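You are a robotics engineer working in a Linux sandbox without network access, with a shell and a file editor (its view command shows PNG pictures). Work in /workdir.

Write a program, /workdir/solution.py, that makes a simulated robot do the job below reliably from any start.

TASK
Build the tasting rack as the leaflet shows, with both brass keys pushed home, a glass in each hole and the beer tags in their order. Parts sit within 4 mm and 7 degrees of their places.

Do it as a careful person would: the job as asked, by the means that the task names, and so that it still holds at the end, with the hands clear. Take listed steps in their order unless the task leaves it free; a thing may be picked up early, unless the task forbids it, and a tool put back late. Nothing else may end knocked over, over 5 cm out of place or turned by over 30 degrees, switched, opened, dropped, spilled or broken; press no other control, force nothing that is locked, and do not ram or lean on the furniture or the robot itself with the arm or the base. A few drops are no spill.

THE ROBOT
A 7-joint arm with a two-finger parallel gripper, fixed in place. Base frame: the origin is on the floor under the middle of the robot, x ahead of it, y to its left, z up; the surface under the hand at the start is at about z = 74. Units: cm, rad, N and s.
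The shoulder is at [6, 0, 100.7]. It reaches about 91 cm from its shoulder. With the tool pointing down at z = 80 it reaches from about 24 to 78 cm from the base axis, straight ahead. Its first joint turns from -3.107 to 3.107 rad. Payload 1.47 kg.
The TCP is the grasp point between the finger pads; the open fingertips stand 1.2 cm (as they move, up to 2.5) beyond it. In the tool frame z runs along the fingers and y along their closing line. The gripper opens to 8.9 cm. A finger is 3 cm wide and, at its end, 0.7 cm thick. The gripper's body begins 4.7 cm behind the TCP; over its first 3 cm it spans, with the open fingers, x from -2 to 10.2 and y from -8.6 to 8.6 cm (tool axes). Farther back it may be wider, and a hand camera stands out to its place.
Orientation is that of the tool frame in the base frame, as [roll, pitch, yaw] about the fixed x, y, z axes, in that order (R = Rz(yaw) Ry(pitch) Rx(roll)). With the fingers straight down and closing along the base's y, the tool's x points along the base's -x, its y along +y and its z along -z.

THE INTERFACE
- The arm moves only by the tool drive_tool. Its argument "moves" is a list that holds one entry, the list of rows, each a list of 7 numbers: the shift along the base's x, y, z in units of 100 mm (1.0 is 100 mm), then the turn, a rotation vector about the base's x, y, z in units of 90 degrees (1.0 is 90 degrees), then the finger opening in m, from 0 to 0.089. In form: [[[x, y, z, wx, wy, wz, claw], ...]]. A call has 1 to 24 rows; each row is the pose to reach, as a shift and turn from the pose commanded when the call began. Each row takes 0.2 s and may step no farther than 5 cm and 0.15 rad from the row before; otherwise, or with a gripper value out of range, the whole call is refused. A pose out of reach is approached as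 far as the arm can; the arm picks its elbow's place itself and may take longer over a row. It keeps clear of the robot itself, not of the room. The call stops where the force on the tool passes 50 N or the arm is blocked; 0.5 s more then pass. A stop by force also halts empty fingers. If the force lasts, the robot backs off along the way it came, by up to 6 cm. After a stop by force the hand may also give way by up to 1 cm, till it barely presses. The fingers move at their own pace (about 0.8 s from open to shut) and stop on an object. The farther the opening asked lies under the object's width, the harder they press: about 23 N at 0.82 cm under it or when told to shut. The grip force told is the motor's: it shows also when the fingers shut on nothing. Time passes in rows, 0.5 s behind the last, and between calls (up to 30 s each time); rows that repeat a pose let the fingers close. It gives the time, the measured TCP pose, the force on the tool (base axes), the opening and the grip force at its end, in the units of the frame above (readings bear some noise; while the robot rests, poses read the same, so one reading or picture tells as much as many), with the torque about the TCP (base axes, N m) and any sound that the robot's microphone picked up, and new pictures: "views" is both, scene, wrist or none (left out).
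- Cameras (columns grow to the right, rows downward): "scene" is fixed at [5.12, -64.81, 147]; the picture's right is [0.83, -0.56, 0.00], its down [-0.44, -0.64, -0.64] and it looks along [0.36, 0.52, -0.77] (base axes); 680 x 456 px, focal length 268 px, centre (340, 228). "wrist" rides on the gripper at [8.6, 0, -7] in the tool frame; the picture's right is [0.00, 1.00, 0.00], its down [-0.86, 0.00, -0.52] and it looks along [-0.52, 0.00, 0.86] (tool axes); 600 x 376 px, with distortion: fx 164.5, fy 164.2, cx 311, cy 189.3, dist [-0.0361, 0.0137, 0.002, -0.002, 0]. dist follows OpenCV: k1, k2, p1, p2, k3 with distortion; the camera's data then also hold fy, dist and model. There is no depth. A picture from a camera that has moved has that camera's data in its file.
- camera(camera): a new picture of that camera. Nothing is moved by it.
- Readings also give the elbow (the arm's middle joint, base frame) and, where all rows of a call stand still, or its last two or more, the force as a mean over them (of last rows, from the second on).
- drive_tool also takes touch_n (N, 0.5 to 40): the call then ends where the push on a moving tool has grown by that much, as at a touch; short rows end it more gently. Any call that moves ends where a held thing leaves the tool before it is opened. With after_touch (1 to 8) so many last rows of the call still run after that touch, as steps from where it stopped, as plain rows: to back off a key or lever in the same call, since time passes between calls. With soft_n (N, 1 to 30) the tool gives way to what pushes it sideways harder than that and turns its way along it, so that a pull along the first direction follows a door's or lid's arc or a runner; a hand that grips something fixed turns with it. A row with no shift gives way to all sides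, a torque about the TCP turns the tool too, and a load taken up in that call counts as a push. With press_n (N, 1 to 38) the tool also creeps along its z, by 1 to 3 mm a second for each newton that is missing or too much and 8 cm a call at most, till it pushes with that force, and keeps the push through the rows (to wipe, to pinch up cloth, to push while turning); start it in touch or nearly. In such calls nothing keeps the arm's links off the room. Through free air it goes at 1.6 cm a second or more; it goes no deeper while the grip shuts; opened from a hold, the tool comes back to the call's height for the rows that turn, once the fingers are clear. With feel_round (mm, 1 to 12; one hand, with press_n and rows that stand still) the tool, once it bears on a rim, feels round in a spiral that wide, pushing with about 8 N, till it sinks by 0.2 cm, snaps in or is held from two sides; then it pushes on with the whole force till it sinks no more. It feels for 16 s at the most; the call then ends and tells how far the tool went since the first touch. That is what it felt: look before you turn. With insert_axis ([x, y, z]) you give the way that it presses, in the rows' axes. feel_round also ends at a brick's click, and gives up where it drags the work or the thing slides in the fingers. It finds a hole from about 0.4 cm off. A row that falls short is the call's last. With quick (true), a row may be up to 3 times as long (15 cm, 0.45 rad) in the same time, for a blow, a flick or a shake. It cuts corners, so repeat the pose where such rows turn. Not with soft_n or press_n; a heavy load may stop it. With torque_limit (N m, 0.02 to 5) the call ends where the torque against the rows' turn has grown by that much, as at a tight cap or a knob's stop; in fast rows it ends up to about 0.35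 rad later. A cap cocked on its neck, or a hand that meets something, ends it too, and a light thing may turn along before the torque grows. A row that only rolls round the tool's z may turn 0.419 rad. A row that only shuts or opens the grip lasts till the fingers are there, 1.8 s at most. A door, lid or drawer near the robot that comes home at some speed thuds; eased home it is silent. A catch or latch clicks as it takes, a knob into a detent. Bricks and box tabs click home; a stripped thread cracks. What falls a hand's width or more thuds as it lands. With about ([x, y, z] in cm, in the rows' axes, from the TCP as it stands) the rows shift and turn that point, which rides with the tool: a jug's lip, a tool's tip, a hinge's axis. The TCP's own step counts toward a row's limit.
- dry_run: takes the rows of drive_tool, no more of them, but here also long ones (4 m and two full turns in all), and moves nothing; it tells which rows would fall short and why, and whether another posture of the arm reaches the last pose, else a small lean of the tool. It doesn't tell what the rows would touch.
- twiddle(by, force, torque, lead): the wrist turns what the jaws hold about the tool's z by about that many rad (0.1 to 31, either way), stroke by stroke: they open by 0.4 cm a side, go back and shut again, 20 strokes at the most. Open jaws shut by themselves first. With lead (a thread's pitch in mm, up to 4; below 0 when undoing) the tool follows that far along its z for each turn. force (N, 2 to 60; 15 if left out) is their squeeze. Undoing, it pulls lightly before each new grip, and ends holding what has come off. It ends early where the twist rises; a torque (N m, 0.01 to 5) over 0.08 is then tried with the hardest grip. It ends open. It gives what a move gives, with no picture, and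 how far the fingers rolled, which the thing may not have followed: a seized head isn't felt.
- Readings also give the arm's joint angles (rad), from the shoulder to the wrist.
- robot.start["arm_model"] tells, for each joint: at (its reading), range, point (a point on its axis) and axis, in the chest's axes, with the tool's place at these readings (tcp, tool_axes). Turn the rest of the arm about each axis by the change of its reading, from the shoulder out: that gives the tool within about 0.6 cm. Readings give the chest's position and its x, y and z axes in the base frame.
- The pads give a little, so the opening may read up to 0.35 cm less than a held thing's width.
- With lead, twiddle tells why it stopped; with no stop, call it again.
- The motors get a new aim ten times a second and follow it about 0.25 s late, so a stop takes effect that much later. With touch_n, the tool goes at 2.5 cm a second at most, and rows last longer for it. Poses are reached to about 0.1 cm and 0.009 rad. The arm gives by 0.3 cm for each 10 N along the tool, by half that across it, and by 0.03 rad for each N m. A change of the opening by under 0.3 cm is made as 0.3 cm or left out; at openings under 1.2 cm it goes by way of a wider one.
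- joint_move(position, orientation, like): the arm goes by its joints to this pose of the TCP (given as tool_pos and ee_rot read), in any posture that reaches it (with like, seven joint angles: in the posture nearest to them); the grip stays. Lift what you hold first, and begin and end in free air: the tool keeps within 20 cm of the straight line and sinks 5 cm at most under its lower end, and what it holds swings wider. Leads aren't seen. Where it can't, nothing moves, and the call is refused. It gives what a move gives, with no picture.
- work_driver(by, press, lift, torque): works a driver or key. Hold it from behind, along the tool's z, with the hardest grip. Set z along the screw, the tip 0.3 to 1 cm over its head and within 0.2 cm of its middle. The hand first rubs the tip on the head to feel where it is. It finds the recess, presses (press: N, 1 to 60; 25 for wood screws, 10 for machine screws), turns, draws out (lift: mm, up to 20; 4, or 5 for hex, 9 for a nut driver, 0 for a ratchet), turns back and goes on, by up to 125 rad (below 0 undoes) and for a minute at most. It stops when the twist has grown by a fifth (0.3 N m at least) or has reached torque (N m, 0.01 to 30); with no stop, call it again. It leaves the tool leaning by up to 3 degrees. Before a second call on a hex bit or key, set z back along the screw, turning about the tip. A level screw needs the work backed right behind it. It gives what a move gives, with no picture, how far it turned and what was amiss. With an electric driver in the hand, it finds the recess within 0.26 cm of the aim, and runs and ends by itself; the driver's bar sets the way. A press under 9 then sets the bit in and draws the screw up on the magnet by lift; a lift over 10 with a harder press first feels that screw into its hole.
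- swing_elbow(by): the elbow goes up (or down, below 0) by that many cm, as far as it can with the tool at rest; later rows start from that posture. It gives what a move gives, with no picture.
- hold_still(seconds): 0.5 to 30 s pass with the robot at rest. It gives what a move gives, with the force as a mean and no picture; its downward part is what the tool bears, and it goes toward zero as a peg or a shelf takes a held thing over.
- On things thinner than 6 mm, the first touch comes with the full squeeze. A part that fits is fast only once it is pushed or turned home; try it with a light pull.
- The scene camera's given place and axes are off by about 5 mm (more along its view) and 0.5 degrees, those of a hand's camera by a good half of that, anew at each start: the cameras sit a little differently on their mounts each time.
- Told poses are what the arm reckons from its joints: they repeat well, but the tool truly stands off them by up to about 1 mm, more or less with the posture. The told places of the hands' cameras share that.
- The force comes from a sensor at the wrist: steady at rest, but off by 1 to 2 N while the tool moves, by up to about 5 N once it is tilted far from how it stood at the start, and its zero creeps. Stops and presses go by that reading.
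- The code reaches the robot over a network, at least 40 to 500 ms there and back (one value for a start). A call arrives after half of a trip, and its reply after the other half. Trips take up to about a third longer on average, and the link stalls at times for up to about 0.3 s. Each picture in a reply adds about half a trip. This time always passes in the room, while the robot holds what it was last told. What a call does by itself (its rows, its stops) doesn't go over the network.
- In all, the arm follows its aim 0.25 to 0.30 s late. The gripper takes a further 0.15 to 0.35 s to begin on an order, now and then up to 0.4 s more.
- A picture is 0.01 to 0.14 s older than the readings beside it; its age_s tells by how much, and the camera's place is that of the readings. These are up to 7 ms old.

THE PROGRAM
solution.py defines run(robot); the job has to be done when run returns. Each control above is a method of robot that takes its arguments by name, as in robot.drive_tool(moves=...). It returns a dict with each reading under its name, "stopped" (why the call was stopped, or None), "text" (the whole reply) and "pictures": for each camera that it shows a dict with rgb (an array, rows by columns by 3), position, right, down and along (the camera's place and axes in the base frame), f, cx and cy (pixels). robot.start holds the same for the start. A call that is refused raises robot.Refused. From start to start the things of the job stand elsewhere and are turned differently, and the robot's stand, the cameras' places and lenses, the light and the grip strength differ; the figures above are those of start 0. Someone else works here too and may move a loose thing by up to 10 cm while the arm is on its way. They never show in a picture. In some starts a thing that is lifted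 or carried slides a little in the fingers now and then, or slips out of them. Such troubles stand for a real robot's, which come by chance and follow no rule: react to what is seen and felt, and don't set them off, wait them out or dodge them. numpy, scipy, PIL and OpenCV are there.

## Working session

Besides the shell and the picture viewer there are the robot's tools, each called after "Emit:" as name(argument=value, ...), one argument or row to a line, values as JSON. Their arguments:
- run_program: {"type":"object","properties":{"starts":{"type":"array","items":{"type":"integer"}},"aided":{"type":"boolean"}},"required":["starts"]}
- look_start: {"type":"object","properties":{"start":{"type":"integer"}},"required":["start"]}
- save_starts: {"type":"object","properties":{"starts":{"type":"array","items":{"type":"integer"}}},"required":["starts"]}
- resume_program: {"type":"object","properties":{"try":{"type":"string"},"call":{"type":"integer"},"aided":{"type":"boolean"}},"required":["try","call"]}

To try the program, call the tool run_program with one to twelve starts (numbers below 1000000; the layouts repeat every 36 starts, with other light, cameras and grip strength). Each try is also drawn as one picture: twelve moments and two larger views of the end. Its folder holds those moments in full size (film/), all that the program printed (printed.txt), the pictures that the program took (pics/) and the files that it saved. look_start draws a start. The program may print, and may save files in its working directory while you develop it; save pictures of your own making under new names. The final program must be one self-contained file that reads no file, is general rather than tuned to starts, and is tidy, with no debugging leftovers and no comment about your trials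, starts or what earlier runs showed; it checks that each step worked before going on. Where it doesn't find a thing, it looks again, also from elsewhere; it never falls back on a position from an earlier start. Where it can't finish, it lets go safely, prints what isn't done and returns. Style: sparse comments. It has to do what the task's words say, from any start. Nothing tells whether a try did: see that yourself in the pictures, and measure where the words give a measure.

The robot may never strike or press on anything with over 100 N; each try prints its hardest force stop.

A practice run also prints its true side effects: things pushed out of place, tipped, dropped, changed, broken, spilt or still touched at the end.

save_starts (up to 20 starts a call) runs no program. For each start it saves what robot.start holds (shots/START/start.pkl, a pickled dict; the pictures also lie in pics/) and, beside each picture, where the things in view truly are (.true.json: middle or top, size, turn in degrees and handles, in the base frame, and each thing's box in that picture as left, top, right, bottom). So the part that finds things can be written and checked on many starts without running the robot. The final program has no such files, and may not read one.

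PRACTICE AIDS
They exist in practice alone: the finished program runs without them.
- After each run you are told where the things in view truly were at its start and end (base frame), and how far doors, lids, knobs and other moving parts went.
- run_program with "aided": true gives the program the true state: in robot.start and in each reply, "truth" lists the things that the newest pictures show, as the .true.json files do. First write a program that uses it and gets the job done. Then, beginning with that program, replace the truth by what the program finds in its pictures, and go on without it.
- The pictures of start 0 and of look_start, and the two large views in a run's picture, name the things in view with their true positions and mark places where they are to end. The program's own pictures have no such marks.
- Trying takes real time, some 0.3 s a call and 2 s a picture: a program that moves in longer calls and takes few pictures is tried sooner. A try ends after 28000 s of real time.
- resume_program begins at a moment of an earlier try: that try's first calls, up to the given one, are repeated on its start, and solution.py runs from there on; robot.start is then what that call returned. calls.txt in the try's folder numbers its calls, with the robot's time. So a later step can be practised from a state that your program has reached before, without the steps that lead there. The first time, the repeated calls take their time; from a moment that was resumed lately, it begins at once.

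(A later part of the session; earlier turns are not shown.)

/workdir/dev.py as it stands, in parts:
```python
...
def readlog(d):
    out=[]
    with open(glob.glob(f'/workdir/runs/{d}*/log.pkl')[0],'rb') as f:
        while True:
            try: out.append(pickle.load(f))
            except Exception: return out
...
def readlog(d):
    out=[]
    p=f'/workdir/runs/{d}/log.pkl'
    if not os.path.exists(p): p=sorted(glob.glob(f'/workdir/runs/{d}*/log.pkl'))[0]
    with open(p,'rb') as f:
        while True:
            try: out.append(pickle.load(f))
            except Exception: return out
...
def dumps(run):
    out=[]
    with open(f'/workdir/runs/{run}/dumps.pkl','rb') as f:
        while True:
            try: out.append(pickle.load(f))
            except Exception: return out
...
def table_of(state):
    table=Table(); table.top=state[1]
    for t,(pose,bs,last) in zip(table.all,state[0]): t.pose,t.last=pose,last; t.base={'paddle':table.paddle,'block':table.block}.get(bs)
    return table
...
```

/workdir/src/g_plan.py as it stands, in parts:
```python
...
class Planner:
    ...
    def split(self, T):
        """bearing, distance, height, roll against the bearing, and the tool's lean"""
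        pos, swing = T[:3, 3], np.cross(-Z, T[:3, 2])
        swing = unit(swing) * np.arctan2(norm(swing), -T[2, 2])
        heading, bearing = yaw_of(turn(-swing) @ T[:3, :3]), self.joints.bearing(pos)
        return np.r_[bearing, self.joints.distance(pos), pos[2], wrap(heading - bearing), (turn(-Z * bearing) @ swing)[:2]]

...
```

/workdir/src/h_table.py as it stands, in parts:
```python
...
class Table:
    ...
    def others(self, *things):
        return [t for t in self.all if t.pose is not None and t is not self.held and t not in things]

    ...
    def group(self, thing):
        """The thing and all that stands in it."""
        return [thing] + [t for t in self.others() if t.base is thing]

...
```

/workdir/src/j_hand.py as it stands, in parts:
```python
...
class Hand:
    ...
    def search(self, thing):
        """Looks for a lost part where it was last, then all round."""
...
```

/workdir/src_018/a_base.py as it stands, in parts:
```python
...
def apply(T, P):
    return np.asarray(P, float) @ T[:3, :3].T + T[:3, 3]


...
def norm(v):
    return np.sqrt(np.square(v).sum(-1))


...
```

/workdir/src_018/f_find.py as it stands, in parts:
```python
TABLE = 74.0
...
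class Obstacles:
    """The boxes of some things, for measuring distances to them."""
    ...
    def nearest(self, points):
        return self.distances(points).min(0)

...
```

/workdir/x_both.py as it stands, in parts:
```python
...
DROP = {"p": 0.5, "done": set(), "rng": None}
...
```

Emit:
run_program(
  starts=[41,54,55,56,57,58,61,62],
  aided=true,
)

```text
start 41: the program ran to its end; ended at 502 s after 168 calls; force stops 0; side effects: none; picture: runs/019_start41/film.png
truly, at the start (base frame, cm): flight paddle middle [44.7, 38.6, 75.1], turned -44.0 degrees; rack leg middle [10.0, 68.6, 78.9], turned -41.0 degrees; brass key middle [59.3, 43.0, 74.9], turned 123.0 degrees; rack leg middle [16.6, 76.1, 78.9], turned -41.0 degrees; brass key middle [60.0, 5.2, 74.9], turned -36.0 degrees; glass deck middle [27.6, 35.7, 74.6], turned -40.0 degrees; flight glass middle [52.1, 10.5, 78.8], turned -63.0 degrees; pilsner tag middle [21.3, 70.9, 76.6], turned -41.0 degrees; flight glass middle [75.1, 32.4, 78.8], turned -80.0 degrees; wheat tag middle [13.0, 61.4, 76.6], turned -41.0 degrees; flight glass middle [64.5, 10.9, 78.8], turned 129.0 degrees; pale ale tag middle [24.1, 74.0, 76.6], turned -41.0 degrees; flight glass middle [44.7, 5.0, 78.8], turned 0.0 degrees; amber tag middle [15.8, 64.6, 76.6], turned -41.0 degrees; flight glass middle [68.2, 22.2, 78.8], turned 82.0 degrees; stout tag middle [18.6, 67.7, 76.6], turned -41.0 degrees
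truly, at the end (base frame, cm): flight paddle middle [44.7, 38.6, 75.1], turned -44.0 degrees; rack leg middle [10.0, 68.6, 78.9], turned -41.0 degrees; brass key middle [59.3, 43.0, 74.9], turned 123.0 degrees; rack leg middle [38.3, 103.3, 74.6], turned -170.0 degrees; brass key middle [60.0, 5.2, 74.9], turned -36.0 degrees; glass deck middle [27.6, 35.7, 74.6], turned -40.0 degrees; flight glass middle [52.1, 10.5, 78.8], turned -63.0 degrees; pilsner tag middle [21.3, 70.9, 76.6], turned -41.0 degrees; flight glass middle [75.1, 32.4, 78.8], turned -80.0 degrees; wheat tag middle [13.0, 61.4, 76.6], turned -41.0 degrees; flight glass middle [64.5, 10.9, 78.8], turned 129.0 degrees; pale ale tag middle [24.1, 74.0, 76.6], turned -41.0 degrees; flight glass middle [44.7, 5.0, 78.8], turned 0.0 degrees; amber tag middle [15.8, 64.6, 76.6], turned -41.0 degrees; flight glass middle [68.2, 22.2, 78.8], turned 82.0 degrees; stout tag middle [18.6, 67.7, 76.6], turned -41.0 degrees
Trouble: the leg was dropped
Giving up: the leg was not found
Not done: leg, leg, deck, key, key, pilsner tag, wheat tag, pale ale tag, amber tag, stout tag, glass, glass, glass, glass, glass

start 54: the program ran to its end; ended at 2231 s after 842 calls; force stops 0; side effects: none; picture: runs/019_start54/film.png
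truly, at the start (base frame, cm): flight paddle middle [47.8, 39.8, 75.1], turned 128.0 degrees; rack leg middle [11.1, 62.0, 78.9], turned -48.0 degrees; brass key middle [69.3, 20.6, 74.9], turned -73.0 degrees; rack leg middle [18.5, 68.7, 78.9], turned -48.0 degrees; brass key middle [88.2, 16.5, 74.9], turned -161.0 degrees; glass deck middle [31.2, 31.9, 74.6], turned 127.0 degrees; flight glass middle [76.7, 24.9, 78.8], turned -35.0 degrees; pilsner tag middle [22.6, 63.0, 76.6], turned -48.0 degrees; flight glass middle [83.3, 20.5, 78.8], turned -123.0 degrees; wheat tag middle [13.3, 54.5, 76.6], turned -48.0 degrees; flight glass middle [73.1, 14.2, 78.8], turned 56.0 degrees; pale ale tag middle [25.7, 65.8, 76.6], turned -48.0 degrees; flight glass middle [58.1, 6.6, 78.8], turned -119.0 degrees; amber tag middle [16.4, 57.4, 76.6], turned -48.0 degrees; flight glass middle [65.5, 0.2, 78.8], turned -21.0 degrees; stout tag middle [19.5, 60.2, 76.6], turned -48.0 degrees
truly, at the end (base frame, cm): flight paddle middle [47.8, 39.8, 75.0], turned 128.0 degrees; rack leg middle [37.5, 49.7, 79.4], turned 128.0 degrees; brass key middle [59.3, 22.2, 82.0], turned -52.0 degrees; rack leg middle [59.1, 22.4, 79.4], turned 128.0 degrees; brass key middle [37.4, 49.9, 82.0], turned 128.0 degrees; glass deck middle [48.3, 36.1, 80.5], turned 128.0 degrees; flight glass middle [55.9, 26.4, 80.9], turned -71.0 degrees; pilsner tag middle [60.9, 30.3, 77.0], turned 128.0 degrees; flight glass middle [40.6, 45.7, 80.9], turned -54.0 degrees; wheat tag middle [57.1, 35.2, 77.0], turned 128.0 degrees; flight glass middle [44.4, 40.9, 80.9], turned 158.0 degrees; pale ale tag middle [53.3, 40.0, 77.0], turned 128.0 degrees; flight glass middle [52.2, 31.2, 80.9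], turned -72.0 degrees; amber tag middle [49.4, 44.9, 77.0], turned 129.0 degrees; flight glass middle [48.3, 36.1, 80.9], turned -70.0 degrees; stout tag middle [45.6, 49.7, 77.0], turned 128.0 degrees
Trouble: the deck was dropped
Trouble: the key slipped out of the fingers
Trouble: the pale ale tag was dropped
Trouble: the amber tag was dropped
Trouble: the glass was dropped
Trouble: the glass is no longer where it was
Trouble: the glass has been moved
Trouble: the glass is no longer where it was
Trouble: the glass was dropped

start 55: the program ran to its end; ended at 1127 s after 491 calls; force stops 0; side effects: none; picture: runs/019_start55/film.png
truly, at the start (base frame, cm): flight paddle middle [52.0, 32.8, 75.1], turned -42.0 degrees; rack leg middle [10.0, 44.6, 78.9], turned -40.0 degrees; brass key middle [67.6, 9.1, 74.9], turned 81.0 degrees; rack leg middle [16.5, 52.2, 78.9], turned -40.0 degrees; brass key middle [75.3, 10.2, 74.9], turned -84.0 degrees; glass deck middle [41.2, 21.2, 74.6], turned -37.0 degrees; flight glass middle [60.9, 1.1, 78.8], turned -73.0 degrees; pilsner tag middle [21.3, 47.1, 76.6], turned -40.0 degrees; flight glass middle [78.8, -10.3, 78.8], turned -51.0 degrees; wheat tag middle [13.2, 37.5, 76.6], turned -40.0 degrees; flight glass middle [42.3, 5.0, 78.8], turned 70.0 degrees; pale ale tag middle [24.0, 50.3, 76.6], turned -40.0 degrees; flight glass middle [85.1, 16.1, 78.8], turned 27.0 degrees; amber tag middle [15.9, 40.7, 76.6], turned -40.0 degrees; flight glass middle [55.2, -7.7, 78.8], turned -144.0 degrees; stout tag middle [18.6, 43.9, 76.6], turned -40.0 degrees
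truly, at the end (base frame, cm): flight paddle middle [52.0, 32.8, 75.1], turned -42.0 degrees; rack leg middle [63.8, 25.0, 79.4], turned 138.0 degrees; brass key middle [64.0, 24.8, 82.0], turned -42.0 degrees; rack leg middle [37.9, 48.1, 79.4], turned 138.0 degrees; brass key middle [37.7, 48.2, 82.0], turned 138.0 degrees; glass deck middle [50.9, 36.5, 80.5], turned 138.0 degrees; flight glass middle [60.8, 0.8, 78.8], turned -73.0 degrees; pilsner tag middle [37.3, 39.9, 77.0], turned -42.0 degrees; flight glass middle [78.8, -10.3, 78.8], turned -51.0 degrees; wheat tag middle [42.0, 35.9, 77.0], turned -42.0 degrees; flight glass middle [42.3, 5.0, 78.8], turned 70.0 degrees; pale ale tag middle [46.5, 31.7, 77.0], turned 139.0 degrees; flight glass middle [66.7, 5.4, 76.3], turned 105.0 degrees; amber tag middle [51.1, 27.6, 77.0], turned -42.0 degrees; flight glass middle [55.2, -7.7, 78.8], turned -144.0 degrees; stout tag middle [55.8, 23.5, 77.0], turned -41.0 degrees
Trouble: the leg was dropped
Trouble: the leg was dropped
Trouble: the key was dropped
Trouble: the pale ale tag was dropped
Trouble: the stout tag was dropped
Trouble: the glass was dropped
Trouble: there is no free way for the hand
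Trouble: there is no free way for the hand
Trouble: there is no free way for the hand
Trouble: there is no free way for the hand
Trouble: there is no free way for the hand
Trouble: there is no free way for the hand
Trouble: there is no free way for the hand
Trouble: there is no free way for the hand
Trouble: there is no free way for the hand
Trouble: there is no free way for the hand
Trouble: there is no free way for the hand
Trouble: there is no free way for the hand
Trouble: there is no free way for the hand
Trouble: there is no free way for the hand
Trouble: there is no free way for the hand
Not done: glass, glass, glass, glass, glass

start 56: the program ran to its end; ended at 1506 s after 719 calls; force stops 0; side effects: none; picture: runs/019_start56/film.png
truly, at the start (base frame, cm): flight paddle middle [47.1, -16.3, 75.1], turned -89.0 degrees; rack leg middle [41.9, 24.4, 78.9], turned -96.0 degrees; brass key middle [35.6, -58.5, 74.9], turned 110.0 degrees; rack leg middle [51.8, 23.4, 78.9], turned -96.0 degrees; brass key middle [37.3, -18.5, 74.9], turned 80.0 degrees; glass deck middle [29.2, -6.9, 74.6], turned -94.0 degrees; flight glass middle [61.9, -44.1, 78.8], turned -99.0 degrees; pilsner tag middle [50.3, 16.6, 76.6], turned -96.0 degrees; flight glass middle [34.8, -41.0, 78.8], turned 115.0 degrees; wheat tag middle [37.8, 17.8, 76.6], turned -96.0 degrees; flight glass middle [65.0, -57.1, 78.8], turned 56.0 degrees; pale ale tag middle [54.5, 16.1, 76.6], turned -96.0 degrees; flight glass middle [39.8, -49.1, 78.8], turned -101.0 degrees; amber tag middle [42.0, 17.4, 76.6], turned -96.0 degrees; flight glass middle [47.2, -60.3, 78.8], turned -68.0 degrees; stout tag middle [46.2, 17.0, 76.6], turned -96.0 degrees
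truly, at the end (base frame, cm): flight paddle middle [47.1, -16.3, 75.0], turned -89.0 degrees; rack leg middle [49.3, -30.3, 79.4], turned -89.0 degrees; brass key middle [49.0, 4.7, 82.0], turned 90.0 degrees; rack leg middle [49.0, 4.5, 79.4], turned -89.0 degrees; brass key middle [49.3, -30.6, 82.0], turned -89.0 degrees; glass deck middle [49.2, -13.0, 80.5], turned 91.0 degrees; flight glass middle [49.1, -6.8, 80.9], turned -128.0 degrees; pilsner tag middle [42.6, -0.6, 77.0], turned -90.0 degrees; flight glass middle [49.2, -25.4, 80.9], turned 101.0 degrees; wheat tag middle [42.7, -6.8, 77.0], turned -89.0 degrees; flight glass middle [49.1, -0.6, 80.9], turned 56.0 degrees; pale ale tag middle [42.7, -13.0, 77.0], turned -89.0 degrees; flight glass middle [49.3, -19.2, 80.9], turned -115.0 degrees; amber tag middle [42.8, -19.2, 77.0], turned -89.0 degrees; flight glass middle [49.1, -12.9, 80.9], turned -161.0 degrees; stout tag middle [42.9, -25.4, 77.0], turned -89.0 degrees
Trouble: the leg was dropped
Trouble: the leg slipped out of the fingers
Trouble: the key was dropped
Trouble: the key was dropped
Trouble: the pilsner tag was dropped
Trouble: the wheat tag was dropped
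Trouble: the amber tag was dropped
Trouble: the amber tag slipped out of the fingers
Trouble: the glass was dropped
Trouble: the glass is no longer where it was
Trouble: the glass did not stay as it was put
Trouble: the glass did not stay as it was put

start 57: the program ran to its end; ended at 2330 s after 974 calls; force stops 0; side effects: none; picture: runs/019_start57/film.png
truly, at the start (base frame, cm): flight paddle middle [49.8, 4.3, 75.1], turned -85.0 degrees; rack leg middle [33.4, 44.8, 78.9], turned -105.0 degrees; brass key middle [27.0, -26.1, 74.9], turned 77.0 degrees; rack leg middle [43.0, 42.2, 78.9], turned -105.0 degrees; brass key middle [63.0, -33.9, 74.9], turned 136.0 degrees; glass deck middle [30.2, 5.7, 74.6], turned 83.0 degrees; flight glass middle [69.9, -22.4, 78.8], turned -109.0 degrees; pilsner tag middle [40.5, 35.7, 76.6], turned -105.0 degrees; flight glass middle [39.0, -27.1, 78.8], turned -97.0 degrees; wheat tag middle [28.3, 38.9, 76.6], turned -105.0 degrees; flight glass middle [52.2, -43.4, 78.8], turned 123.0 degrees; pale ale tag middle [44.5, 34.6, 76.6], turned -105.0 degrees; flight glass middle [41.2, -35.4, 78.8], turned -171.0 degrees; amber tag middle [32.4, 37.8, 76.6], turned -105.0 degrees; flight glass middle [52.5, -24.2, 78.8], turned -64.0 degrees; stout tag middle [36.4, 36.8, 76.6], turned -105.0 degrees
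truly, at the end (base frame, cm): flight paddle middle [49.8, 4.3, 75.0], turned -85.0 degrees; rack leg middle [52.9, -9.6, 79.4], turned 95.0 degrees; brass key middle [52.9, -9.9, 82.0], turned -85.0 degrees; rack leg middle [50.1, 25.1, 79.4], turned -85.0 degrees; brass key middle [50.1, 25.3, 82.0], turned 95.0 degrees; glass deck middle [51.5, 7.7, 80.5], turned -85.0 degrees; flight glass middle [50.5, 20.0, 80.9], turned -17.0 degrees; pilsner tag middle [44.1, 19.6, 77.0], turned -85.0 degrees; flight glass middle [52.5, -4.6, 80.9], turned 138.0 degrees; wheat tag middle [44.6, 13.5, 77.0], turned -85.0 degrees; flight glass middle [51.1, 13.7, 80.9], turned -115.0 degrees; pale ale tag middle [45.2, 7.3, 77.0], turned -86.0 degrees; flight glass middle [52.0, 1.7, 80.9], turned -95.0 degrees; amber tag middle [45.6, 1.1, 77.0], turned 95.0 degrees; flight glass middle [51.5, 7.6, 80.9], turned 40.0 degrees; stout tag middle [46.1, -5.2, 77.0], turned 95.0 degrees
Trouble: the leg was dropped
Trouble: the deck was dropped
Trouble: the deck slipped out of the fingers
Trouble: the key was dropped
Trouble: the wheat tag was dropped
Trouble: the wheat tag slipped out of the fingers
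Trouble: the wheat tag is no longer where it was
Trouble: the amber tag was dropped
Trouble: the amber tag is no longer where it was
Trouble: the stout tag was dropped
Trouble: the stout tag slipped out of the fingers
Trouble: the stout tag is no longer where it was
Trouble: the glass was dropped
Trouble: the glass was dropped
Trouble: the glass is no longer where it was
Trouble: the glass was dropped
Trouble: the glass did not stay as it was put

start 58: the program ran to its end; ended at 2981 s after 1023 calls; force stops 0; side effects: none; picture: runs/019_start58/film.png
truly, at the start (base frame, cm): flight paddle middle [56.1, -14.2, 75.1], turned 85.0 degrees; rack leg middle [41.6, 31.5, 78.9], turned -114.0 degrees; brass key middle [28.7, -25.2, 74.9], turned 45.0 degrees; rack leg middle [50.7, 27.4, 78.9], turned -114.0 degrees; brass key middle [29.4, -43.4, 74.9], turned 111.0 degrees; glass deck middle [37.0, -8.8, 74.6], turned 90.0 degrees; flight glass middle [42.0, -34.0, 78.8], turned -42.0 degrees; pilsner tag middle [47.1, 21.4, 76.6], turned -114.0 degrees; flight glass middle [42.1, -49.1, 78.8], turned -100.0 degrees; wheat tag middle [35.6, 26.5, 76.6], turned -114.0 degrees; flight glass middle [60.5, -53.5, 78.8], turned 158.0 degrees; pale ale tag middle [51.0, 19.7, 76.6], turned -114.0 degrees; flight glass middle [36.6, -57.8, 78.8], turned -176.0 degrees; amber tag middle [39.5, 24.8, 76.6], turned -114.0 degrees; flight glass middle [56.7, -43.3, 78.8], turned -59.0 degrees; stout tag middle [43.3, 23.1, 76.6], turned -114.0 degrees
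truly, at the end (base frame, cm): flight paddle middle [56.1, -14.2, 75.1], turned 85.0 degrees; rack leg middle [55.3, 0.0, 79.4], turned 85.0 degrees; brass key middle [55.3, 0.4, 82.0], turned 85.0 degrees; rack leg middle [52.4, -34.6, 79.4], turned -95.0 degrees; brass key middle [52.3, -34.9, 82.0], turned -95.0 degrees; glass deck middle [53.8, -17.3, 80.5], turned 85.0 degrees; flight glass middle [42.0, -34.0, 78.8], turned -42.0 degrees; pilsner tag middle [59.3, -30.3, 77.1], turned 85.0 degrees; flight glass middle [42.1, -49.1, 78.8], turned -100.0 degrees; wheat tag middle [59.8, -24.0, 77.0], turned -95.0 degrees; flight glass middle [52.7, -29.7, 80.9], turned 137.0 degrees; pale ale tag middle [60.2, -17.8, 77.0], turned -95.0 degrees; flight glass middle [36.6, -57.8, 78.8], turned -176.0 degrees; amber tag middle [60.7, -11.7, 77.0], turned 85.0 degrees; flight glass middle [58.2, -27.0, 81.6], turned -57.0 degrees; stout tag middle [61.2, -5.4, 77.0], turned -94.0 degrees
Trouble: the leg was dropped
Trouble: the key was dropped
Trouble: the key is no longer where it was
Trouble: the key slipped out of the fingers
Trouble: the pilsner tag is no longer where it was
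Trouble: the pilsner tag was dropped
Trouble: the wheat tag was dropped
Trouble: the wheat tag slipped out of the fingers
Trouble: the pale ale tag is no longer where it was
Trouble: the stout tag was dropped
Trouble: the glass was dropped
Trouble: the pilsner tag is out of place
Giving up: the pilsner tag was not found
Not done: pilsner tag, glass, glass, glass, glass

start 61: the program ran to its end; ended at 1746 s after 666 calls; force stops 0; side effects: none; picture: runs/019_start61/film.png
truly, at the start (base frame, cm): flight paddle middle [51.3, 35.3, 75.1], turned 138.0 degrees; rack leg middle [19.6, 65.1, 78.9], turned -66.0 degrees; brass key middle [33.8, 11.9, 74.9], turned 32.0 degrees; rack leg middle [28.7, 69.2, 78.9], turned -66.0 degrees; brass key middle [55.2, 15.9, 74.9], turned -49.0 degrees; glass deck middle [34.2, 28.4, 74.6], turned -47.0 degrees; flight glass middle [68.7, -0.2, 78.8], turned 83.0 degrees; pilsner tag middle [30.8, 62.4, 76.6], turned -66.0 degrees; flight glass middle [73.0, 12.1, 78.8], turned 125.0 degrees; wheat tag middle [19.3, 57.4, 76.6], turned -66.0 degrees; flight glass middle [57.0, 5.4, 78.8], turned -85.0 degrees; pale ale tag middle [34.6, 64.1, 76.6], turned -66.0 degrees; flight glass middle [65.6, -10.0, 78.8], turned -130.0 degrees; amber tag middle [23.1, 59.0, 76.6], turned -66.0 degrees; flight glass middle [79.3, 18.4, 78.8], turned -40.0 degrees; stout tag middle [26.9, 60.7, 76.6], turned -66.0 degrees
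truly, at the end (base frame, cm): flight paddle middle [51.3, 35.3, 75.1], turned 138.0 degrees; rack leg middle [65.4, 20.0, 79.4], turned 138.0 degrees; brass key middle [65.6, 19.8, 82.0], turned -42.0 degrees; rack leg middle [39.5, 43.2, 79.4], turned -42.0 degrees; brass key middle [39.3, 43.4, 82.0], turned 138.0 degrees; glass deck middle [52.4, 31.6, 80.5], turned -42.0 degrees; flight glass middle [52.5, 31.6, 80.9], turned 56.0 degrees; pilsner tag middle [66.0, 28.1, 77.0], turned -42.0 degrees; flight glass middle [57.0, 27.5, 80.9], turned 83.0 degrees; wheat tag middle [61.3, 32.2, 77.0], turned 138.0 degrees; flight glass middle [54.1, -40.2, 2.3], turned -98.0 degrees; pale ale tag middle [56.7, 36.4, 77.0], turned 138.0 degrees; flight glass middle [47.9, 35.7, 80.9], turned -142.0 degrees; amber tag middle [52.1, 40.5, 77.0], turned 138.0 degrees; flight glass middle [61.7, 23.3, 80.9], turned -66.0 degrees; stout tag middle [47.5, 44.7, 77.0], turned 138.0 degrees
Trouble: the leg was dropped
Trouble: the leg slipped out of the fingers
Trouble: the pilsner tag was dropped
Trouble: the stout tag was dropped
Trouble: the glass was dropped
Giving up: the glass was not found
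Not done: glass

start 62: the program ran to its end; ended at 914 s after 351 calls; force stops 0; side effects: flight leg0 on the floor; picture: runs/019_start62/film.png
truly, at the start (base frame, cm): flight paddle middle [52.5, 0.6, 75.1], turned -90.0 degrees; rack leg middle [32.3, 37.0, 78.9], turned -83.0 degrees; brass key middle [40.7, -40.8, 74.9], turned 131.0 degrees; rack leg middle [42.2, 38.3, 78.9], turned -83.0 degrees; brass key middle [40.1, -47.9, 74.9], turned 75.0 degrees; glass deck middle [36.2, 2.7, 74.6], turned 105.0 degrees; flight glass middle [32.4, -22.6, 78.8], turned 1.0 degrees; pilsner tag middle [42.3, 31.2, 76.6], turned -83.0 degrees; flight glass middle [52.7, -51.2, 78.8], turned -179.0 degrees; wheat tag middle [29.8, 29.7, 76.6], turned -83.0 degrees; flight glass middle [51.5, -35.1, 78.8], turned 140.0 degrees; pale ale tag middle [46.4, 31.8, 76.6], turned -83.0 degrees; flight glass middle [30.9, -30.4, 78.8], turned 100.0 degrees; amber tag middle [33.9, 30.2, 76.6], turned -83.0 degrees; flight glass middle [67.6, -21.7, 78.8], turned -25.0 degrees; stout tag middle [38.1, 30.7, 76.6], turned -83.0 degrees
truly, at the end (base frame, cm): flight paddle middle [52.5, 0.6, 75.1], turned -90.0 degrees; brass key middle [40.7, -40.8, 74.9], turned 131.0 degrees; rack leg middle [54.5, 21.3, 79.4], turned 90.0 degrees; brass key middle [40.1, -47.9, 74.9], turned 75.0 degrees; glass deck middle [36.2, 2.7, 74.6], turned 105.0 degrees; flight glass middle [32.4, -22.6, 78.8], turned 1.0 degrees; pilsner tag middle [42.3, 31.2, 76.6], turned -83.0 degrees; flight glass middle [52.7, -51.2, 78.8], turned -179.0 degrees; wheat tag middle [29.8, 29.7, 76.6], turned -83.0 degrees; flight glass middle [51.5, -35.1, 78.8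], turned 140.0 degrees; pale ale tag middle [46.4, 31.8, 76.6], turned -83.0 degrees; flight glass middle [30.9, -30.4, 78.8], turned 100.0 degrees; amber tag middle [33.9, 30.2, 76.6], turned -83.0 degrees; flight glass middle [67.6, -21.7, 78.8], turned -25.0 degrees; stout tag middle [38.1, 30.7, 76.6], turned -83.0 degrees; slotted block middle [37.7, 33.7, 74.8], turned -83.0 degrees
Trouble: the leg was dropped
Trouble: the leg slipped out of the fingers
Trouble: the leg is no longer where it was
Trouble: the leg was dropped
Giving up: the leg was not found
Not done: leg, deck, key, key, pilsner tag, wheat tag, pale ale tag, amber tag, stout tag, glass, glass, glass, glass, glass
```

```bash
cd /workdir; for s in 41 56 57 58 61 62; do echo == $s; grep -E "DROP|TROUBLE|drag|pick|^[0-9]+ grip|lift" runs/019_start$s/notes.txt | grep -E -B3 "slipped" | cut -c1-150; grep -E "drag" runs/019_start$s/notes.txt | cut -c1-170; done
```

```text
== 41
== 56
81 pick leg [38.436  5.981 75.875] 1.799 3.0 [ 0.37  33.58  77.571  1.175 -0.707 -0.091]
86 grip 3.01 [-0.1 -0.2 -0.4] (np.float64(0.037875805111324774), np.float64(0.0028208033934484706))
87 lift 3.01 [-0.3 -0.4 -0.6] None
88 TROUBLE the leg slipped out of the fingers stopped in row 4: the held thing left the tool; the commanded pose is now the measured one
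--
437 pick amber tag [36.969 22.778 76.089] 3.348 4.6 [ 0.7   35.931 76.811 -0.803 -0.309 -0.29 ]
443 grip 4.61 [ 0.  -0.1 -0.1] (np.float64(0.03130467606481528), np.float64(0.005358290326027262))
444 lift 4.61 [-0.4  0.5 -0.3] None
448 TROUBLE the amber tag slipped out of the fingers stopped in row 13: the force on the tool changed by as much as was asked; the commanded pose now 
64 forced drag leg [40.22   9.218 75.8  ] -0.955
69 drag [-1.973  0.326  0.   ] [ 0.     0.    -0.436] [-1.973  0.326 -0.1  ] [0.1 0.1 0. ] None
243 forced drag key [ 33.572 -31.297  74.7  ] -1.0
247 drag [-5.407  4.445  0.   ] [ 0.     0.    -0.214] [-5.407  4.445 -0.1  ] [ 0.2 -0.1  3. ] None
421 forced drag amber tag [37.459 14.733 75.95 ] -1.0
425 drag [-4.409 23.592  0.   ] [ 0.     0.    -0.257] [-1.719  9.196 -0.1  ] [0.2 1.  1.9] stopped in row 22: the force on the tool changed by as much as was asked; the 
== 57
168 pick deck [30.051  5.8   75.2  ] 1.812 6.0 [ 0.256 24.89  76.61   1.232 -0.283  0.1  ]
173 grip 6.0 [ 0.4  0.5 -0.2] (np.float64(0.05156595761760995), np.float64(0.0017342479515667735))
174 lift 6.0 [ 0.7  0.1 -1.5] None
175 TROUBLE the deck slipped out of the fingers stopped in row 5: the held thing left the tool; the commanded pose is now the measured one
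--
401 pick wheat tag [31.598 20.48  74.35 ] 3.514 4.6 [ 0.719 34.31  76.449  0.743 -0.     0.   ]
406 grip 4.6 [-0.1 -0.2 -0.2] (np.float64(0.07525390213556046), np.float64(0.004459336430084993))
407 lift 4.6 [-0.2 -0.1 -0.2] None
412 TROUBLE the wheat tag slipped out of the fingers stopped in row 8: the held thing left the tool; the commanded pose is now the measured one
--
642 pick stout tag [33.227 21.625 74.35 ] 2.031 4.6 [ 0.781 32.3   76.654 -1.027 -0.672 -0.406]
648 grip 4.6 [-0.6  0.2 -0.8] (np.float64(0.06539375911891031), np.float64(0.006732029966173945))
649 lift 4.6 [-0.5 -0.1 -1.3] None
650 TROUBLE the stout tag slipped out of the fingers stopped in row 10: the held thing left the tool; the commanded pose is now the measured one
54 forced drag leg [32.314 42.073 77.931] -0.955
59 drag [ 1.752 18.919  0.   ] [ 0.     0.    -0.029] [ 1.752 18.919 -0.1  ] [-0.6 -0.4  0.4] None
253 forced drag key [ 33.138 -25.196  75.75 ] -1.0
258 drag [-9.873 -6.821  0.   ] [ 0.     0.    -0.471] [-9.873 -6.821 -0.1  ] [ 0.  -0.2 -0.1] None
384 forced drag wheat tag [37.967 25.372 74.35 ] -1.0
388 drag [-6.362 -2.919  0.   ] [ 0.   0.  -0.4] [-6.362 -2.919 -0.1  ] [0.7 0.3 3.2] None
525 forced drag amber tag [31.441 30.31  74.35 ] -1.0
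529 drag [-0.745 -7.965  0.   ] [ 0.     0.    -0.393] [-0.745 -7.965 -0.1  ] [-0.1  0.7  3.2] None
627 forced drag stout tag [29.773 20.236 74.35 ] -1.0
631 drag [1.735 2.447 0.   ] [ 0.   0.  -0.4] [ 1.735  2.447 -0.1  ] [ 0.4 -0.6  3. ] None
== 58
283 pick key [ 28.043 -14.788  74.   ] 1.121 1.4 [-0.56  25.964 77.005 -0.978  0.124  0.084]
288 grip 1.4 [ 0.3  0.5 -0.1] (np.float64(0.044891461374139935), np.float64(0.0031457234592110477))
289 lift 0.0 [ 0.1  0.3 -0.1] stopped in row 5: the held thing left the tool; the commanded pose is now the measured one
289 TROUBLE the key slipped out of the fingers stopped in row 5: the held thing left the tool; the commanded pose is now the measured one
--
492 pick wheat tag [39.697  4.727 74.35 ] 2.031 4.6 [ 0.252 31.659 76.654 -1.064 -0.687 -0.381]
498 grip 4.6 [0.  1.  0.2] (np.float64(0.030425714647255558), np.float64(0.0036367371325393806))
499 lift 4.6 [ 0.4  0.7 -0.2] None
500 TROUBLE the wheat tag slipped out of the fingers stopped in row 3: the held thing left the tool; the commanded pose is now the measured one
42 forced drag leg [48.588 20.578 77.906] -1.0
47 drag [ 9.639 20.883  0.   ] [ 0.   0.  -0.2] [ 9.639 20.883 -0.1  ] [0.  0.2 0.6] None
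235 forced drag key [ 31.325 -23.216  75.75 ] None
346 forced drag pilsner tag [46.914 21.407 76.592] -1.0
351 drag [ -7.975 -17.245   0.   ] [ 0.     0.    -0.271] [ -7.975 -17.245  -0.1  ] [0.  0.4 0.1] None
477 forced drag wheat tag [33.944 10.337 74.35 ] -1.0
481 drag [ 4.966 -4.934  0.   ] [ 0.     0.    -0.307] [ 4.966 -4.934 -0.1  ] [-0.8  1.2  3.5] None
567 forced drag pale ale tag [51.145 19.35  76.576] -1.0
572 drag [-12.69  -12.766   0.   ] [ 0.    0.   -0.25] [-12.69  -12.766  -0.1  ] [-0.7  0.3 -0.1] None
669 forced drag stout tag [40.213 21.794 75.95 ] -1.0
674 drag [ -1.347 -15.943   0.   ] [ 0.     0.    -0.314] [ -1.347 -15.943  -0.1  ] [-0.4  0.3 -0.4] None
== 61
83 pick leg [ 9.827 46.061 74.6  ] 2.956 5.6 [ 1.529 48.828 76.542 -2.513 -0.462  0.635]
90 grip 5.6 [ 0.9 -0.3 -1. ] (np.float64(0.1203617388617118), np.float64(0.0021647595955467257))
91 lift 5.6 [ 1.1 -0.3 -1.7] None
92 TROUBLE the leg slipped out of the fingers stopped in row 14: the held thing left the tool; the commanded pose is now the measured one
62 forced drag leg [15.86  46.954 74.6  ] -1.0
67 drag [-8.807  1.854  0.   ] [ 0.     0.    -0.279] [-8.807  1.854 -0.1  ] [ 1.2 -0.4  3.3] None
249 forced drag pilsner tag [30.321 63.49  77.344] -1.0
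255 drag [ -8.953 -22.267   0.   ] [ 0.     0.    -0.243] [ -8.953 -22.267  -0.1  ] [0.9 0.1 0.3] None
411 forced drag stout tag [33.233 55.283 74.371] -1.0
416 drag [-10.563 -16.983   0.   ] [ 0.   0.  -0.4] [-10.563 -16.983  -0.1  ] [0.  0.2 1.9] None
== 62
98 pick leg [61.238 35.754 75.05 ] 2.954 1.2 [ 0.575 65.814 81.942 -0.048 -0.     0.   ]
103 grip 1.22 [-0.1  0.   0.4] (np.float64(0.11643405457412934), np.float64(0.0049968308345326815))
104 lift 1.22 [ 0.3  0.  -0.5] None
105 TROUBLE the leg slipped out of the fingers stopped in row 9: the held thing left the tool; the commanded pose is now the measured one
55 forced drag leg [67.523 29.868 74.6  ] -1.0
59 drag [-6.878  5.804  0.   ] [ 0.     0.    -0.229] [-6.878  5.804 -0.1  ] [ 0.6 -0.9  3.1] None
```

```bash
cd /workdir; wc -l v/q29.txt; grep -c -E "reached|LOOP" v/q29.txt; grep -E "reached|LOOP|drag" v/q29.txt | cut -c1-220; cat show.py
```

```text
208 v/q29.txt
8
2 2 amber tag [25. -5. -2.] r56 ['drag [10.8  1.9] from [-0.2  0.3  3. ] lean 0', ' w4.6 m2.0 lean 45/45 ->0'] 14s
5 2 pale ale tag [-12.   3.   0.] r58 ['the pale ale tag cannot be reached'] 22s
13 2 amber tag [-5.  2.  0.] r43 ['the amber tag cannot be reached'] 11s
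14 2 pale ale tag [-7. -1.  0.] r44 ['the pale ale tag cannot be reached'] 20s
16 3 pale ale tag [-13.   0.   0.] r45 ['the pale ale tag cannot be reached'] 19s
18 5 key [-45. -27.  -1.] r95 ['the key cannot be reached'] 3s
21 1 key [-8.  9. -0.] r54 ['drag [ 2.1 23.9] from [-0.  -0.4  4.4] lean 0', ' w1.9 m3.4 lean 5/5 ->90', ' w1.4 m2.2 lean 55/35 ->0'] 14s
23 3 pilsner tag [-11.  -0.   0.] r46 ['the pilsner tag cannot be reached'] 21s
29 2 pale ale tag [-11.   1.   0.] r39 ['the pale ale tag cannot be reached'] 31s
34 2 pale ale tag [-0.  0.  0.] r55 ['the pale ale tag cannot be reached'] 16s
exec(open('dev.py').read())
def show(run,a,b,names=(),text=False):
    L=readlog(run); P=None; last={}
    for n,name,kw,o,dt in L:
        if not isinstance(o,dict): continue
        for t in o.get('truth',[]):
            if t['name']=='flight paddle': P=tpose(t,76.1,-3.3)
        s=[]
        for t in o.get('truth',[]):
            if any(x in t['name'] for x in names):
                k=(t['name'],tuple(t['centre']),t['yaw'],t['tilt'])
                if k not in last: s.append('%s %s y%.0f t%.0f'%(t['name'].split()[-1],t['centre'],t['yaw'],t['tilt'])); last[k]=1
        if a<=n<=b and name=='camera': print(n,'cam',s or '')
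        elif a<=n<=b:
            opt={k:v for k,v in kw.items() if k not in('moves','like','position','orientation','camera')}
            print(n,name[:5],len(kw['moves'][0]) if 'moves' in kw else '',opt or '','t%.0f'%o['time_s'],o['tool_pos'],o['ee_rot'],'F',o['wrist_force'],'w',o['gripper_width'],(o['stopped'] or '')[:90],s or '',o.get('sound') or '')
            if text: print('    ',o['joint angles'],o['text'].split('\n')[-1][:300])
if __name__=='__main__': show(sys.argv[1],int(sys.argv[2]),int(sys.argv[3]),sys.argv[4].split(',') if len(sys.argv)>4 else (),len(sys.argv)>5)
```

```bash
cd /workdir; grep -E "DROP" runs/019_start41/notes.txt; python3 show.py 019_start41 24 29 leg | cut -c1-260; echo; grep -E "DROP" runs/019_start62/notes.txt | tail -1;  n=$(grep DROP runs/019_start62/notes.txt | tail -1 | cut -d' ' -f1); python3 show.py 019_start62 $((n-2)) $((n+2)) leg | cut -c1-260; echo;  grep -E "DROP" runs/019_start61/notes.txt | tail -1;  n=$(grep DROP runs/019_start61/notes.txt | tail -1 | cut -d' ' -f1); python3 show.py 019_start61 $((n-1)) $((n+8)) "t glass" | cut -c1-260; echo; grep -E -A14 "DROP glass" runs/019_start55/notes.txt | cut -c1-150| grep -v "fit "; grep -v "fit " runs/019_start55/notes.txt | grep -m1 -B8 "no free" | cut -c1-200
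```

```text
28 DROP leg 2 17 [23.75  66.535 85.776]
24 drive 1  t50 [15.62, 74.94, 86.48] [3.141, -0.302, 0.847] F [0.4, 0.2, 0.4] w 3.2   
25 drive 8 {'touch_n': 6} t52 [16.42, 75.87, 82.67] [3.141, -0.302, 0.847] F [0.7, 0.1, 0.2] w 3.2   
26 drive 1  t54 [16.4, 75.85, 82.64] [3.14, -0.302, 0.857] F [0.3, -0.3, 0.5] w 1.2   
27 drive 6  t56 [16.33, 75.85, 86.16] [3.141, -0.302, 0.855] F [0.4, 0.7, -0.2] w 1.2  ['leg [16.6, 76.1, 82.4] y-41 t0'] 
28 drive 6  t59 [23.63, 66.33, 92.75] [3.141, -0.299, 0.829] F [0.7, 0.3, 0.1] w 2.45  ['leg [38.3, 103.3, 74.6] y-170 t90'] 
29 drive 17  t64 [28.32, 59.78, 91.08] [-3.14, 0.004, -0.992] F [-0.2, 0.1, 0.0] w 8.88   

201 DROP leg 3 27 [37.516 24.848 85.807]
199 drive 1  t440 [32.18, 37.02, 82.53] [3.138, 0.007, 0.133] F [0.5, -0.1, 0.2] w 1.22  ['leg [32.3, 37.0, 78.9] y-82 t0'] 
200 drive 6  t441 [32.21, 37.02, 86.06] [3.138, 0.007, 0.133] F [0.4, 0.2, -0.1] w 1.22  ['leg [32.3, 37.0, 82.4] y-82 t0'] 
201 drive 7  t444 [37.55, 24.77, 92.69] [-3.138, 0.002, 0.099] F [0.0, -0.1, 0.1] w 2.43  ['leg [-31.9, 20.8, 5.4] y-74 t144'] 
202 drive 16  t448 [37.04, 16.83, 91.01] [3.14, 0.005, -1.63] F [-0.1, 0.3, 0.2] w 8.89  ['leg [-74.0, -0.3, 0.6] y120 t90'] 
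203 cam 

523 DROP glass 10 31 [40.173 23.081 98.753]
522 drive 6  t1266 [57.01, 5.41, 87.26] [3.137, -0.002, 0.002] F [0.7, 0.8, -1.2] w 5.11  ['glass [57.1, 5.4, 82.2] y-85 t0'] 
523 drive 14  t1270 [40.07, 23.03, 108.49] [3.14, -0.003, -0.107] F [0.7, 0.9, -0.3] w 6.44  ['glass [33.8, 30.3, 76.3] y-158 t86'] 
524 drive 21  t1275 [35.03, 14.41, 91.02] [3.14, 0.005, -2.105] F [0.7, 1.3, -0.2] w 8.87  ['glass [52.5, -23.7, 2.3] y-79 t86'] 
525 cam ['glass [53.5, -27.3, 2.3] y-76 t86']
526 drive 12  t1279 [47.56, 13.57, 90.98] [3.141, 0.001, -0.904] F [0.8, 1.0, -0.5] w 8.87  ['glass [54.1, -40.2, 2.3] y-98 t86'] 
527 cam 
528 drive 12  t1283 [37.11, 22.52, 90.99] [3.14, -0.003, 0.19] F [0.6, 0.9, -0.4] w 8.87   
529 cam 
530 drive 12  t1287 [43.4, 34.58, 90.99] [3.141, 0.0, 1.295] F [1.0, 1.0, -0.2] w 8.87   
531 cam 

462 DROP glass 1 32 [65.066 11.872 82.599]
462 TROUBLE the glass was dropped None
463 elbow [-0.297  0.265  0.506  2.051 -0.223  0.419  0.087] None (np.float64(0.07071067811865803), np.float64(0.004471993449065887))
464 travel 20 [ 0.09  55.231 91.    -2.192  0.     0.   ] [-0.054  0.332  0.169  1.787 -0.068  1.026  2.243] None
466 travel 11 [ 0.062 65.384 91.    -0.963  0.     0.   ] [-0.155  0.731  0.347  1.194 -0.239  1.257  1.087] None
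468 travel 11 [ 0.198 55.238 91.     0.     0.     0.   ] [-0.318  0.382  0.595  1.785 -0.25   1.049  0.168] None
470 elbow [-0.061  0.339  0.297  1.785 -0.115  1.035  0.079] None (np.float64(0.029491585806890187), np.float64(0.002199434461925634))
471 travel 11 [ 0.335 65.384 91.     0.963  0.     0.   ] [ 0.08   0.744  0.412  1.187 -0.29   1.271 -0.813] None
473 travel 11 [ 0.307 55.231 91.     2.192  0.     0.   ] [-0.281  0.403  0.681  1.785 -0.293  1.054 -1.991] None
480 check wheat tag False
480 check pale ale tag False
480 check amber tag False
480 check stout tag False
480 pick glass [71.276  5.083 75.945] 3.465 4.8 [ 0.085 61.25  77.157 -0.121  0.029  0.241]
481 travel 14 [ 0.083 62.324 81.525 -0.119  0.029  0.241] [-0.017  0.932  0.166  1.063 -0.103  1.405  0.168] None
485 grip 4.63 [ 0.6 -0.3  0.1] (np.float64(0.04571951686131305), np.float64(0.004309655508709304))
487 lift 4.63 [ 0.7 -0.5 -1.2] None
487 TROUBLE there is no free way for the hand None
```

```bash
cd /workdir; cat > q31.py <<'EOF'
# every fall: where it was let go, where it was found
exec(open('dev.py').read())
import re
rows=[]
for d in sorted(glob.glob('runs/01[4-9]_*')+glob.glob('runs/02*')):
    if not os.path.exists(d+'/dumps.pkl') or (len(sys.argv)>1 and not any(a in d for a in sys.argv[1:])): continue
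    ev=[(int(l.split()[0]),l) for l in open(d+'/notes.txt') if 'was dropped' in l or 'slipped' in l]
    if not ev: continue
    L={n:(kw,o) for n,_,kw,o,_ in readlog(d[5:])}; D=[x for x in dumps(d[5:]) if x[1]=='search']
    K={int(l.split()[0]):int(re.search(r' (\d+) \d+ \[',l).group(1)) for l in open(d+'/notes.txt') if ' DROP ' in l}
    for n,l in ev:
        x=next((x for x in D if x[0]>n),None)
        if x is None: continue
        table=table_of(x[4]); th=table.all[x[2]]
        tn={'key':'brass key','leg':'rack leg','deck':'glass deck','glass':'flight glass'}.get(th.name,th.name)
        known=[o.middle for o in table.others(th) if o.name==th.name]
        c=[t for m in range(n,x[0]+1) for t in L[m][1].get('truth',[]) if t['name']==tn and all(norm(k-t['centre'])>1.5 for k in known)]
        if not c: continue
        p=apply(th.last,th.shape.middle); low=apply(th.last,th.shape.skin)[:,2].min()
        if n in K:
            r=np.array(L[n][0]['moves'][0])[:,:3]*10; k=min(K[n]+1,len(r)-1); p=p-r[-1]+r[k]; low+=r[k][2]-r[-1][2]; v=norm((r[k]-r[max(k-1,0)])[:2])*5
        else: v=-1
        ob=Obstacles(table.others(th)); under=ob.nearest(np.array([[*p[:2],TABLE+1]]))[0]
        rows.append((th.name.split()[-1],low-TABLE,'%-12s %-5s %s h%4.1f v%3.0f under%5.1f  went %5.1f tilt %3.0f z%.0f'%(d[5:],th.name.split()[-1],'nat' if v<0 else '   ',low-TABLE,v,under,norm((np.array(c[-1]['centre'])-p)[:2]),c[-1]['tilt'],c[-1]['centre'][2])))
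for r in sorted(rows): print(r[2])
EOF
OMP_NUM_THREADS=1 python3 q31.py > v/q31.txt; grep -E "leg|glass" v/q31.txt; for k in tag key; do grep $k v/q31.txt | awk '{for(i=1;i<=NF;i++) if($i=="went") printf "%s ", $(i+1)}'; echo; done
```

```text
019_start54  glass     h 2.6 v  4 under 34.3  went   2.2 tilt   0 z79
017_start31  glass nat h 4.5 v -1 under 16.7  went   6.9 tilt  87 z76
019_start55  glass     h 6.5 v 20 under  5.7  went  10.4 tilt  87 z76
016_start24  glass     h 9.7 v  0 under 12.8  went   6.2 tilt  86 z76
018_start53  glass     h12.6 v  0 under  2.9  went   9.7 tilt  86 z76
019_start57  glass     h12.7 v  0 under 10.3  went   9.5 tilt  86 z76
016_start10  glass     h12.7 v 19 under  5.1  went   3.4 tilt   0 z79
019_start57  glass     h12.7 v 19 under  5.1  went   7.8 tilt   0 z79
019_start56  glass     h12.7 v 20 under  7.1  went  11.7 tilt  86 z76
016_start10  glass     h12.7 v 20 under -1.0  went  11.1 tilt  86 z76
016_start3   glass     h12.8 v  0 under  6.3  went   8.2 tilt  86 z76
016_start24  glass     h12.8 v 10 under  4.4  went   8.8 tilt  86 z76
019_start54  glass     h15.7 v 20 under  1.8  went  36.1 tilt  86 z76
018_start50  glass     h15.7 v  2 under 11.2  went   8.3 tilt  84 z76
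019_start58  glass     h15.8 v 18 under -0.7  went   8.8 tilt 143 z82
017_start14  glass nat h16.1 v -1 under 20.8  went   5.3 tilt  86 z76
019_start57  glass     h16.2 v  0 under 13.5  went   8.3 tilt  86 z76
016_start33  glass     h16.6 v  8 under 32.1  went   8.6 tilt  86 z76
019_start61  glass     h24.7 v 19 under 12.4  went  58.0 tilt  86 z2
019_start61  leg   nat h 2.5 v -1 under 13.9  went   5.9 tilt  90 z75
018_start50  leg       h 4.6 v  0 under -1.0  went   0.1 tilt   0 z79
019_start62  leg   nat h 4.6 v -1 under -1.0  went  11.5 tilt 180 z78
019_start62  leg       h 4.7 v  0 under -1.0  went  15.5 tilt  90 z75
019_start61  leg       h 7.6 v  0 under -0.1  went   6.4 tilt  90 z75
018_start34  leg       h 7.6 v 19 under -1.0  went  13.5 tilt  90 z76
018_start41  leg       h 7.6 v 20 under -0.6  went  10.9 tilt  90 z78
019_start55  leg       h 7.7 v 17 under -0.6  went   3.4 tilt   0 z79
019_start55  leg       h 7.7 v 20 under -0.6  went  13.5 tilt 106 z76
015_start10  leg       h 7.7 v 18 under  0.8  went   8.4 tilt  90 z77
016_start10  leg       h 7.7 v 18 under  0.8  went  12.5 tilt 102 z76
018_start40  leg       h 7.7 v 20 under -0.6  went   3.8 tilt   0 z79
018_start40  leg       h 7.7 v 20 under  2.4  went   4.1 tilt   0 z78
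016_start33  leg       h 7.8 v 21 under  1.5  went   3.2 tilt  64 z78
016_start33  leg       h 7.8 v 17 under -0.6  went   4.2 tilt   0 z80
018_start35  leg       h10.6 v 14 under  4.6  went   5.5 tilt  90 z75
019_start57  leg       h10.7 v  0 under -0.6  went   2.7 tilt  63 z78
016_start10  leg       h10.7 v 20 under  1.6  went   6.7 tilt  90 z77
015_start21  leg       h10.7 v 19 under -0.6  went   3.8 tilt   0 z79
019_start58  leg       h10.7 v  0 under -0.6  went   7.1 tilt 104 z78
018_start50  leg       h10.7 v 21 under  2.8  went   3.1 tilt  90 z75
019_start56  leg       h10.7 v 16 under -0.9  went   9.7 tilt  99 z76
019_start41  leg       h10.7 v 20 under -0.6  went  36.0 tilt  90 z75
019_start62  leg       h10.8 v 17 under -0.6  went 113.3 tilt  90 z1
016_start16  leg       h14.8 v 18 under  2.0  went   7.5 tilt  90 z75
019_start56  leg   nat h16.5 v -1 under  3.6  went   5.3 tilt  79 z76
0.7 1.0 2.1 1.4 4.7 3.9 2.6 6.4 0.9 5.5 5.7 3.1 2.0 3.4 4.4 4.3 0.3 0.1 2.9 4.3 3.2 2.5 4.0 3.9 1.0 1.6 2.7 4.1 8.8 4.1 9.1 3.3 11.1 2.1 3.2 1.5 7.9 2.9 20.9 0.1 2.0 17.9 16.0 3.7 3.1 5.8 0.1 3.7 
0.1 7.1 6.4 1.9 0.5 11.2 0.7 6.6 2.3 15.0 1.4 1.4 3.6 2.4 1.7 5.2 3.2 2.5 3.9 2.2 2.1 10.8 4.8 11.3 7.9 
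```

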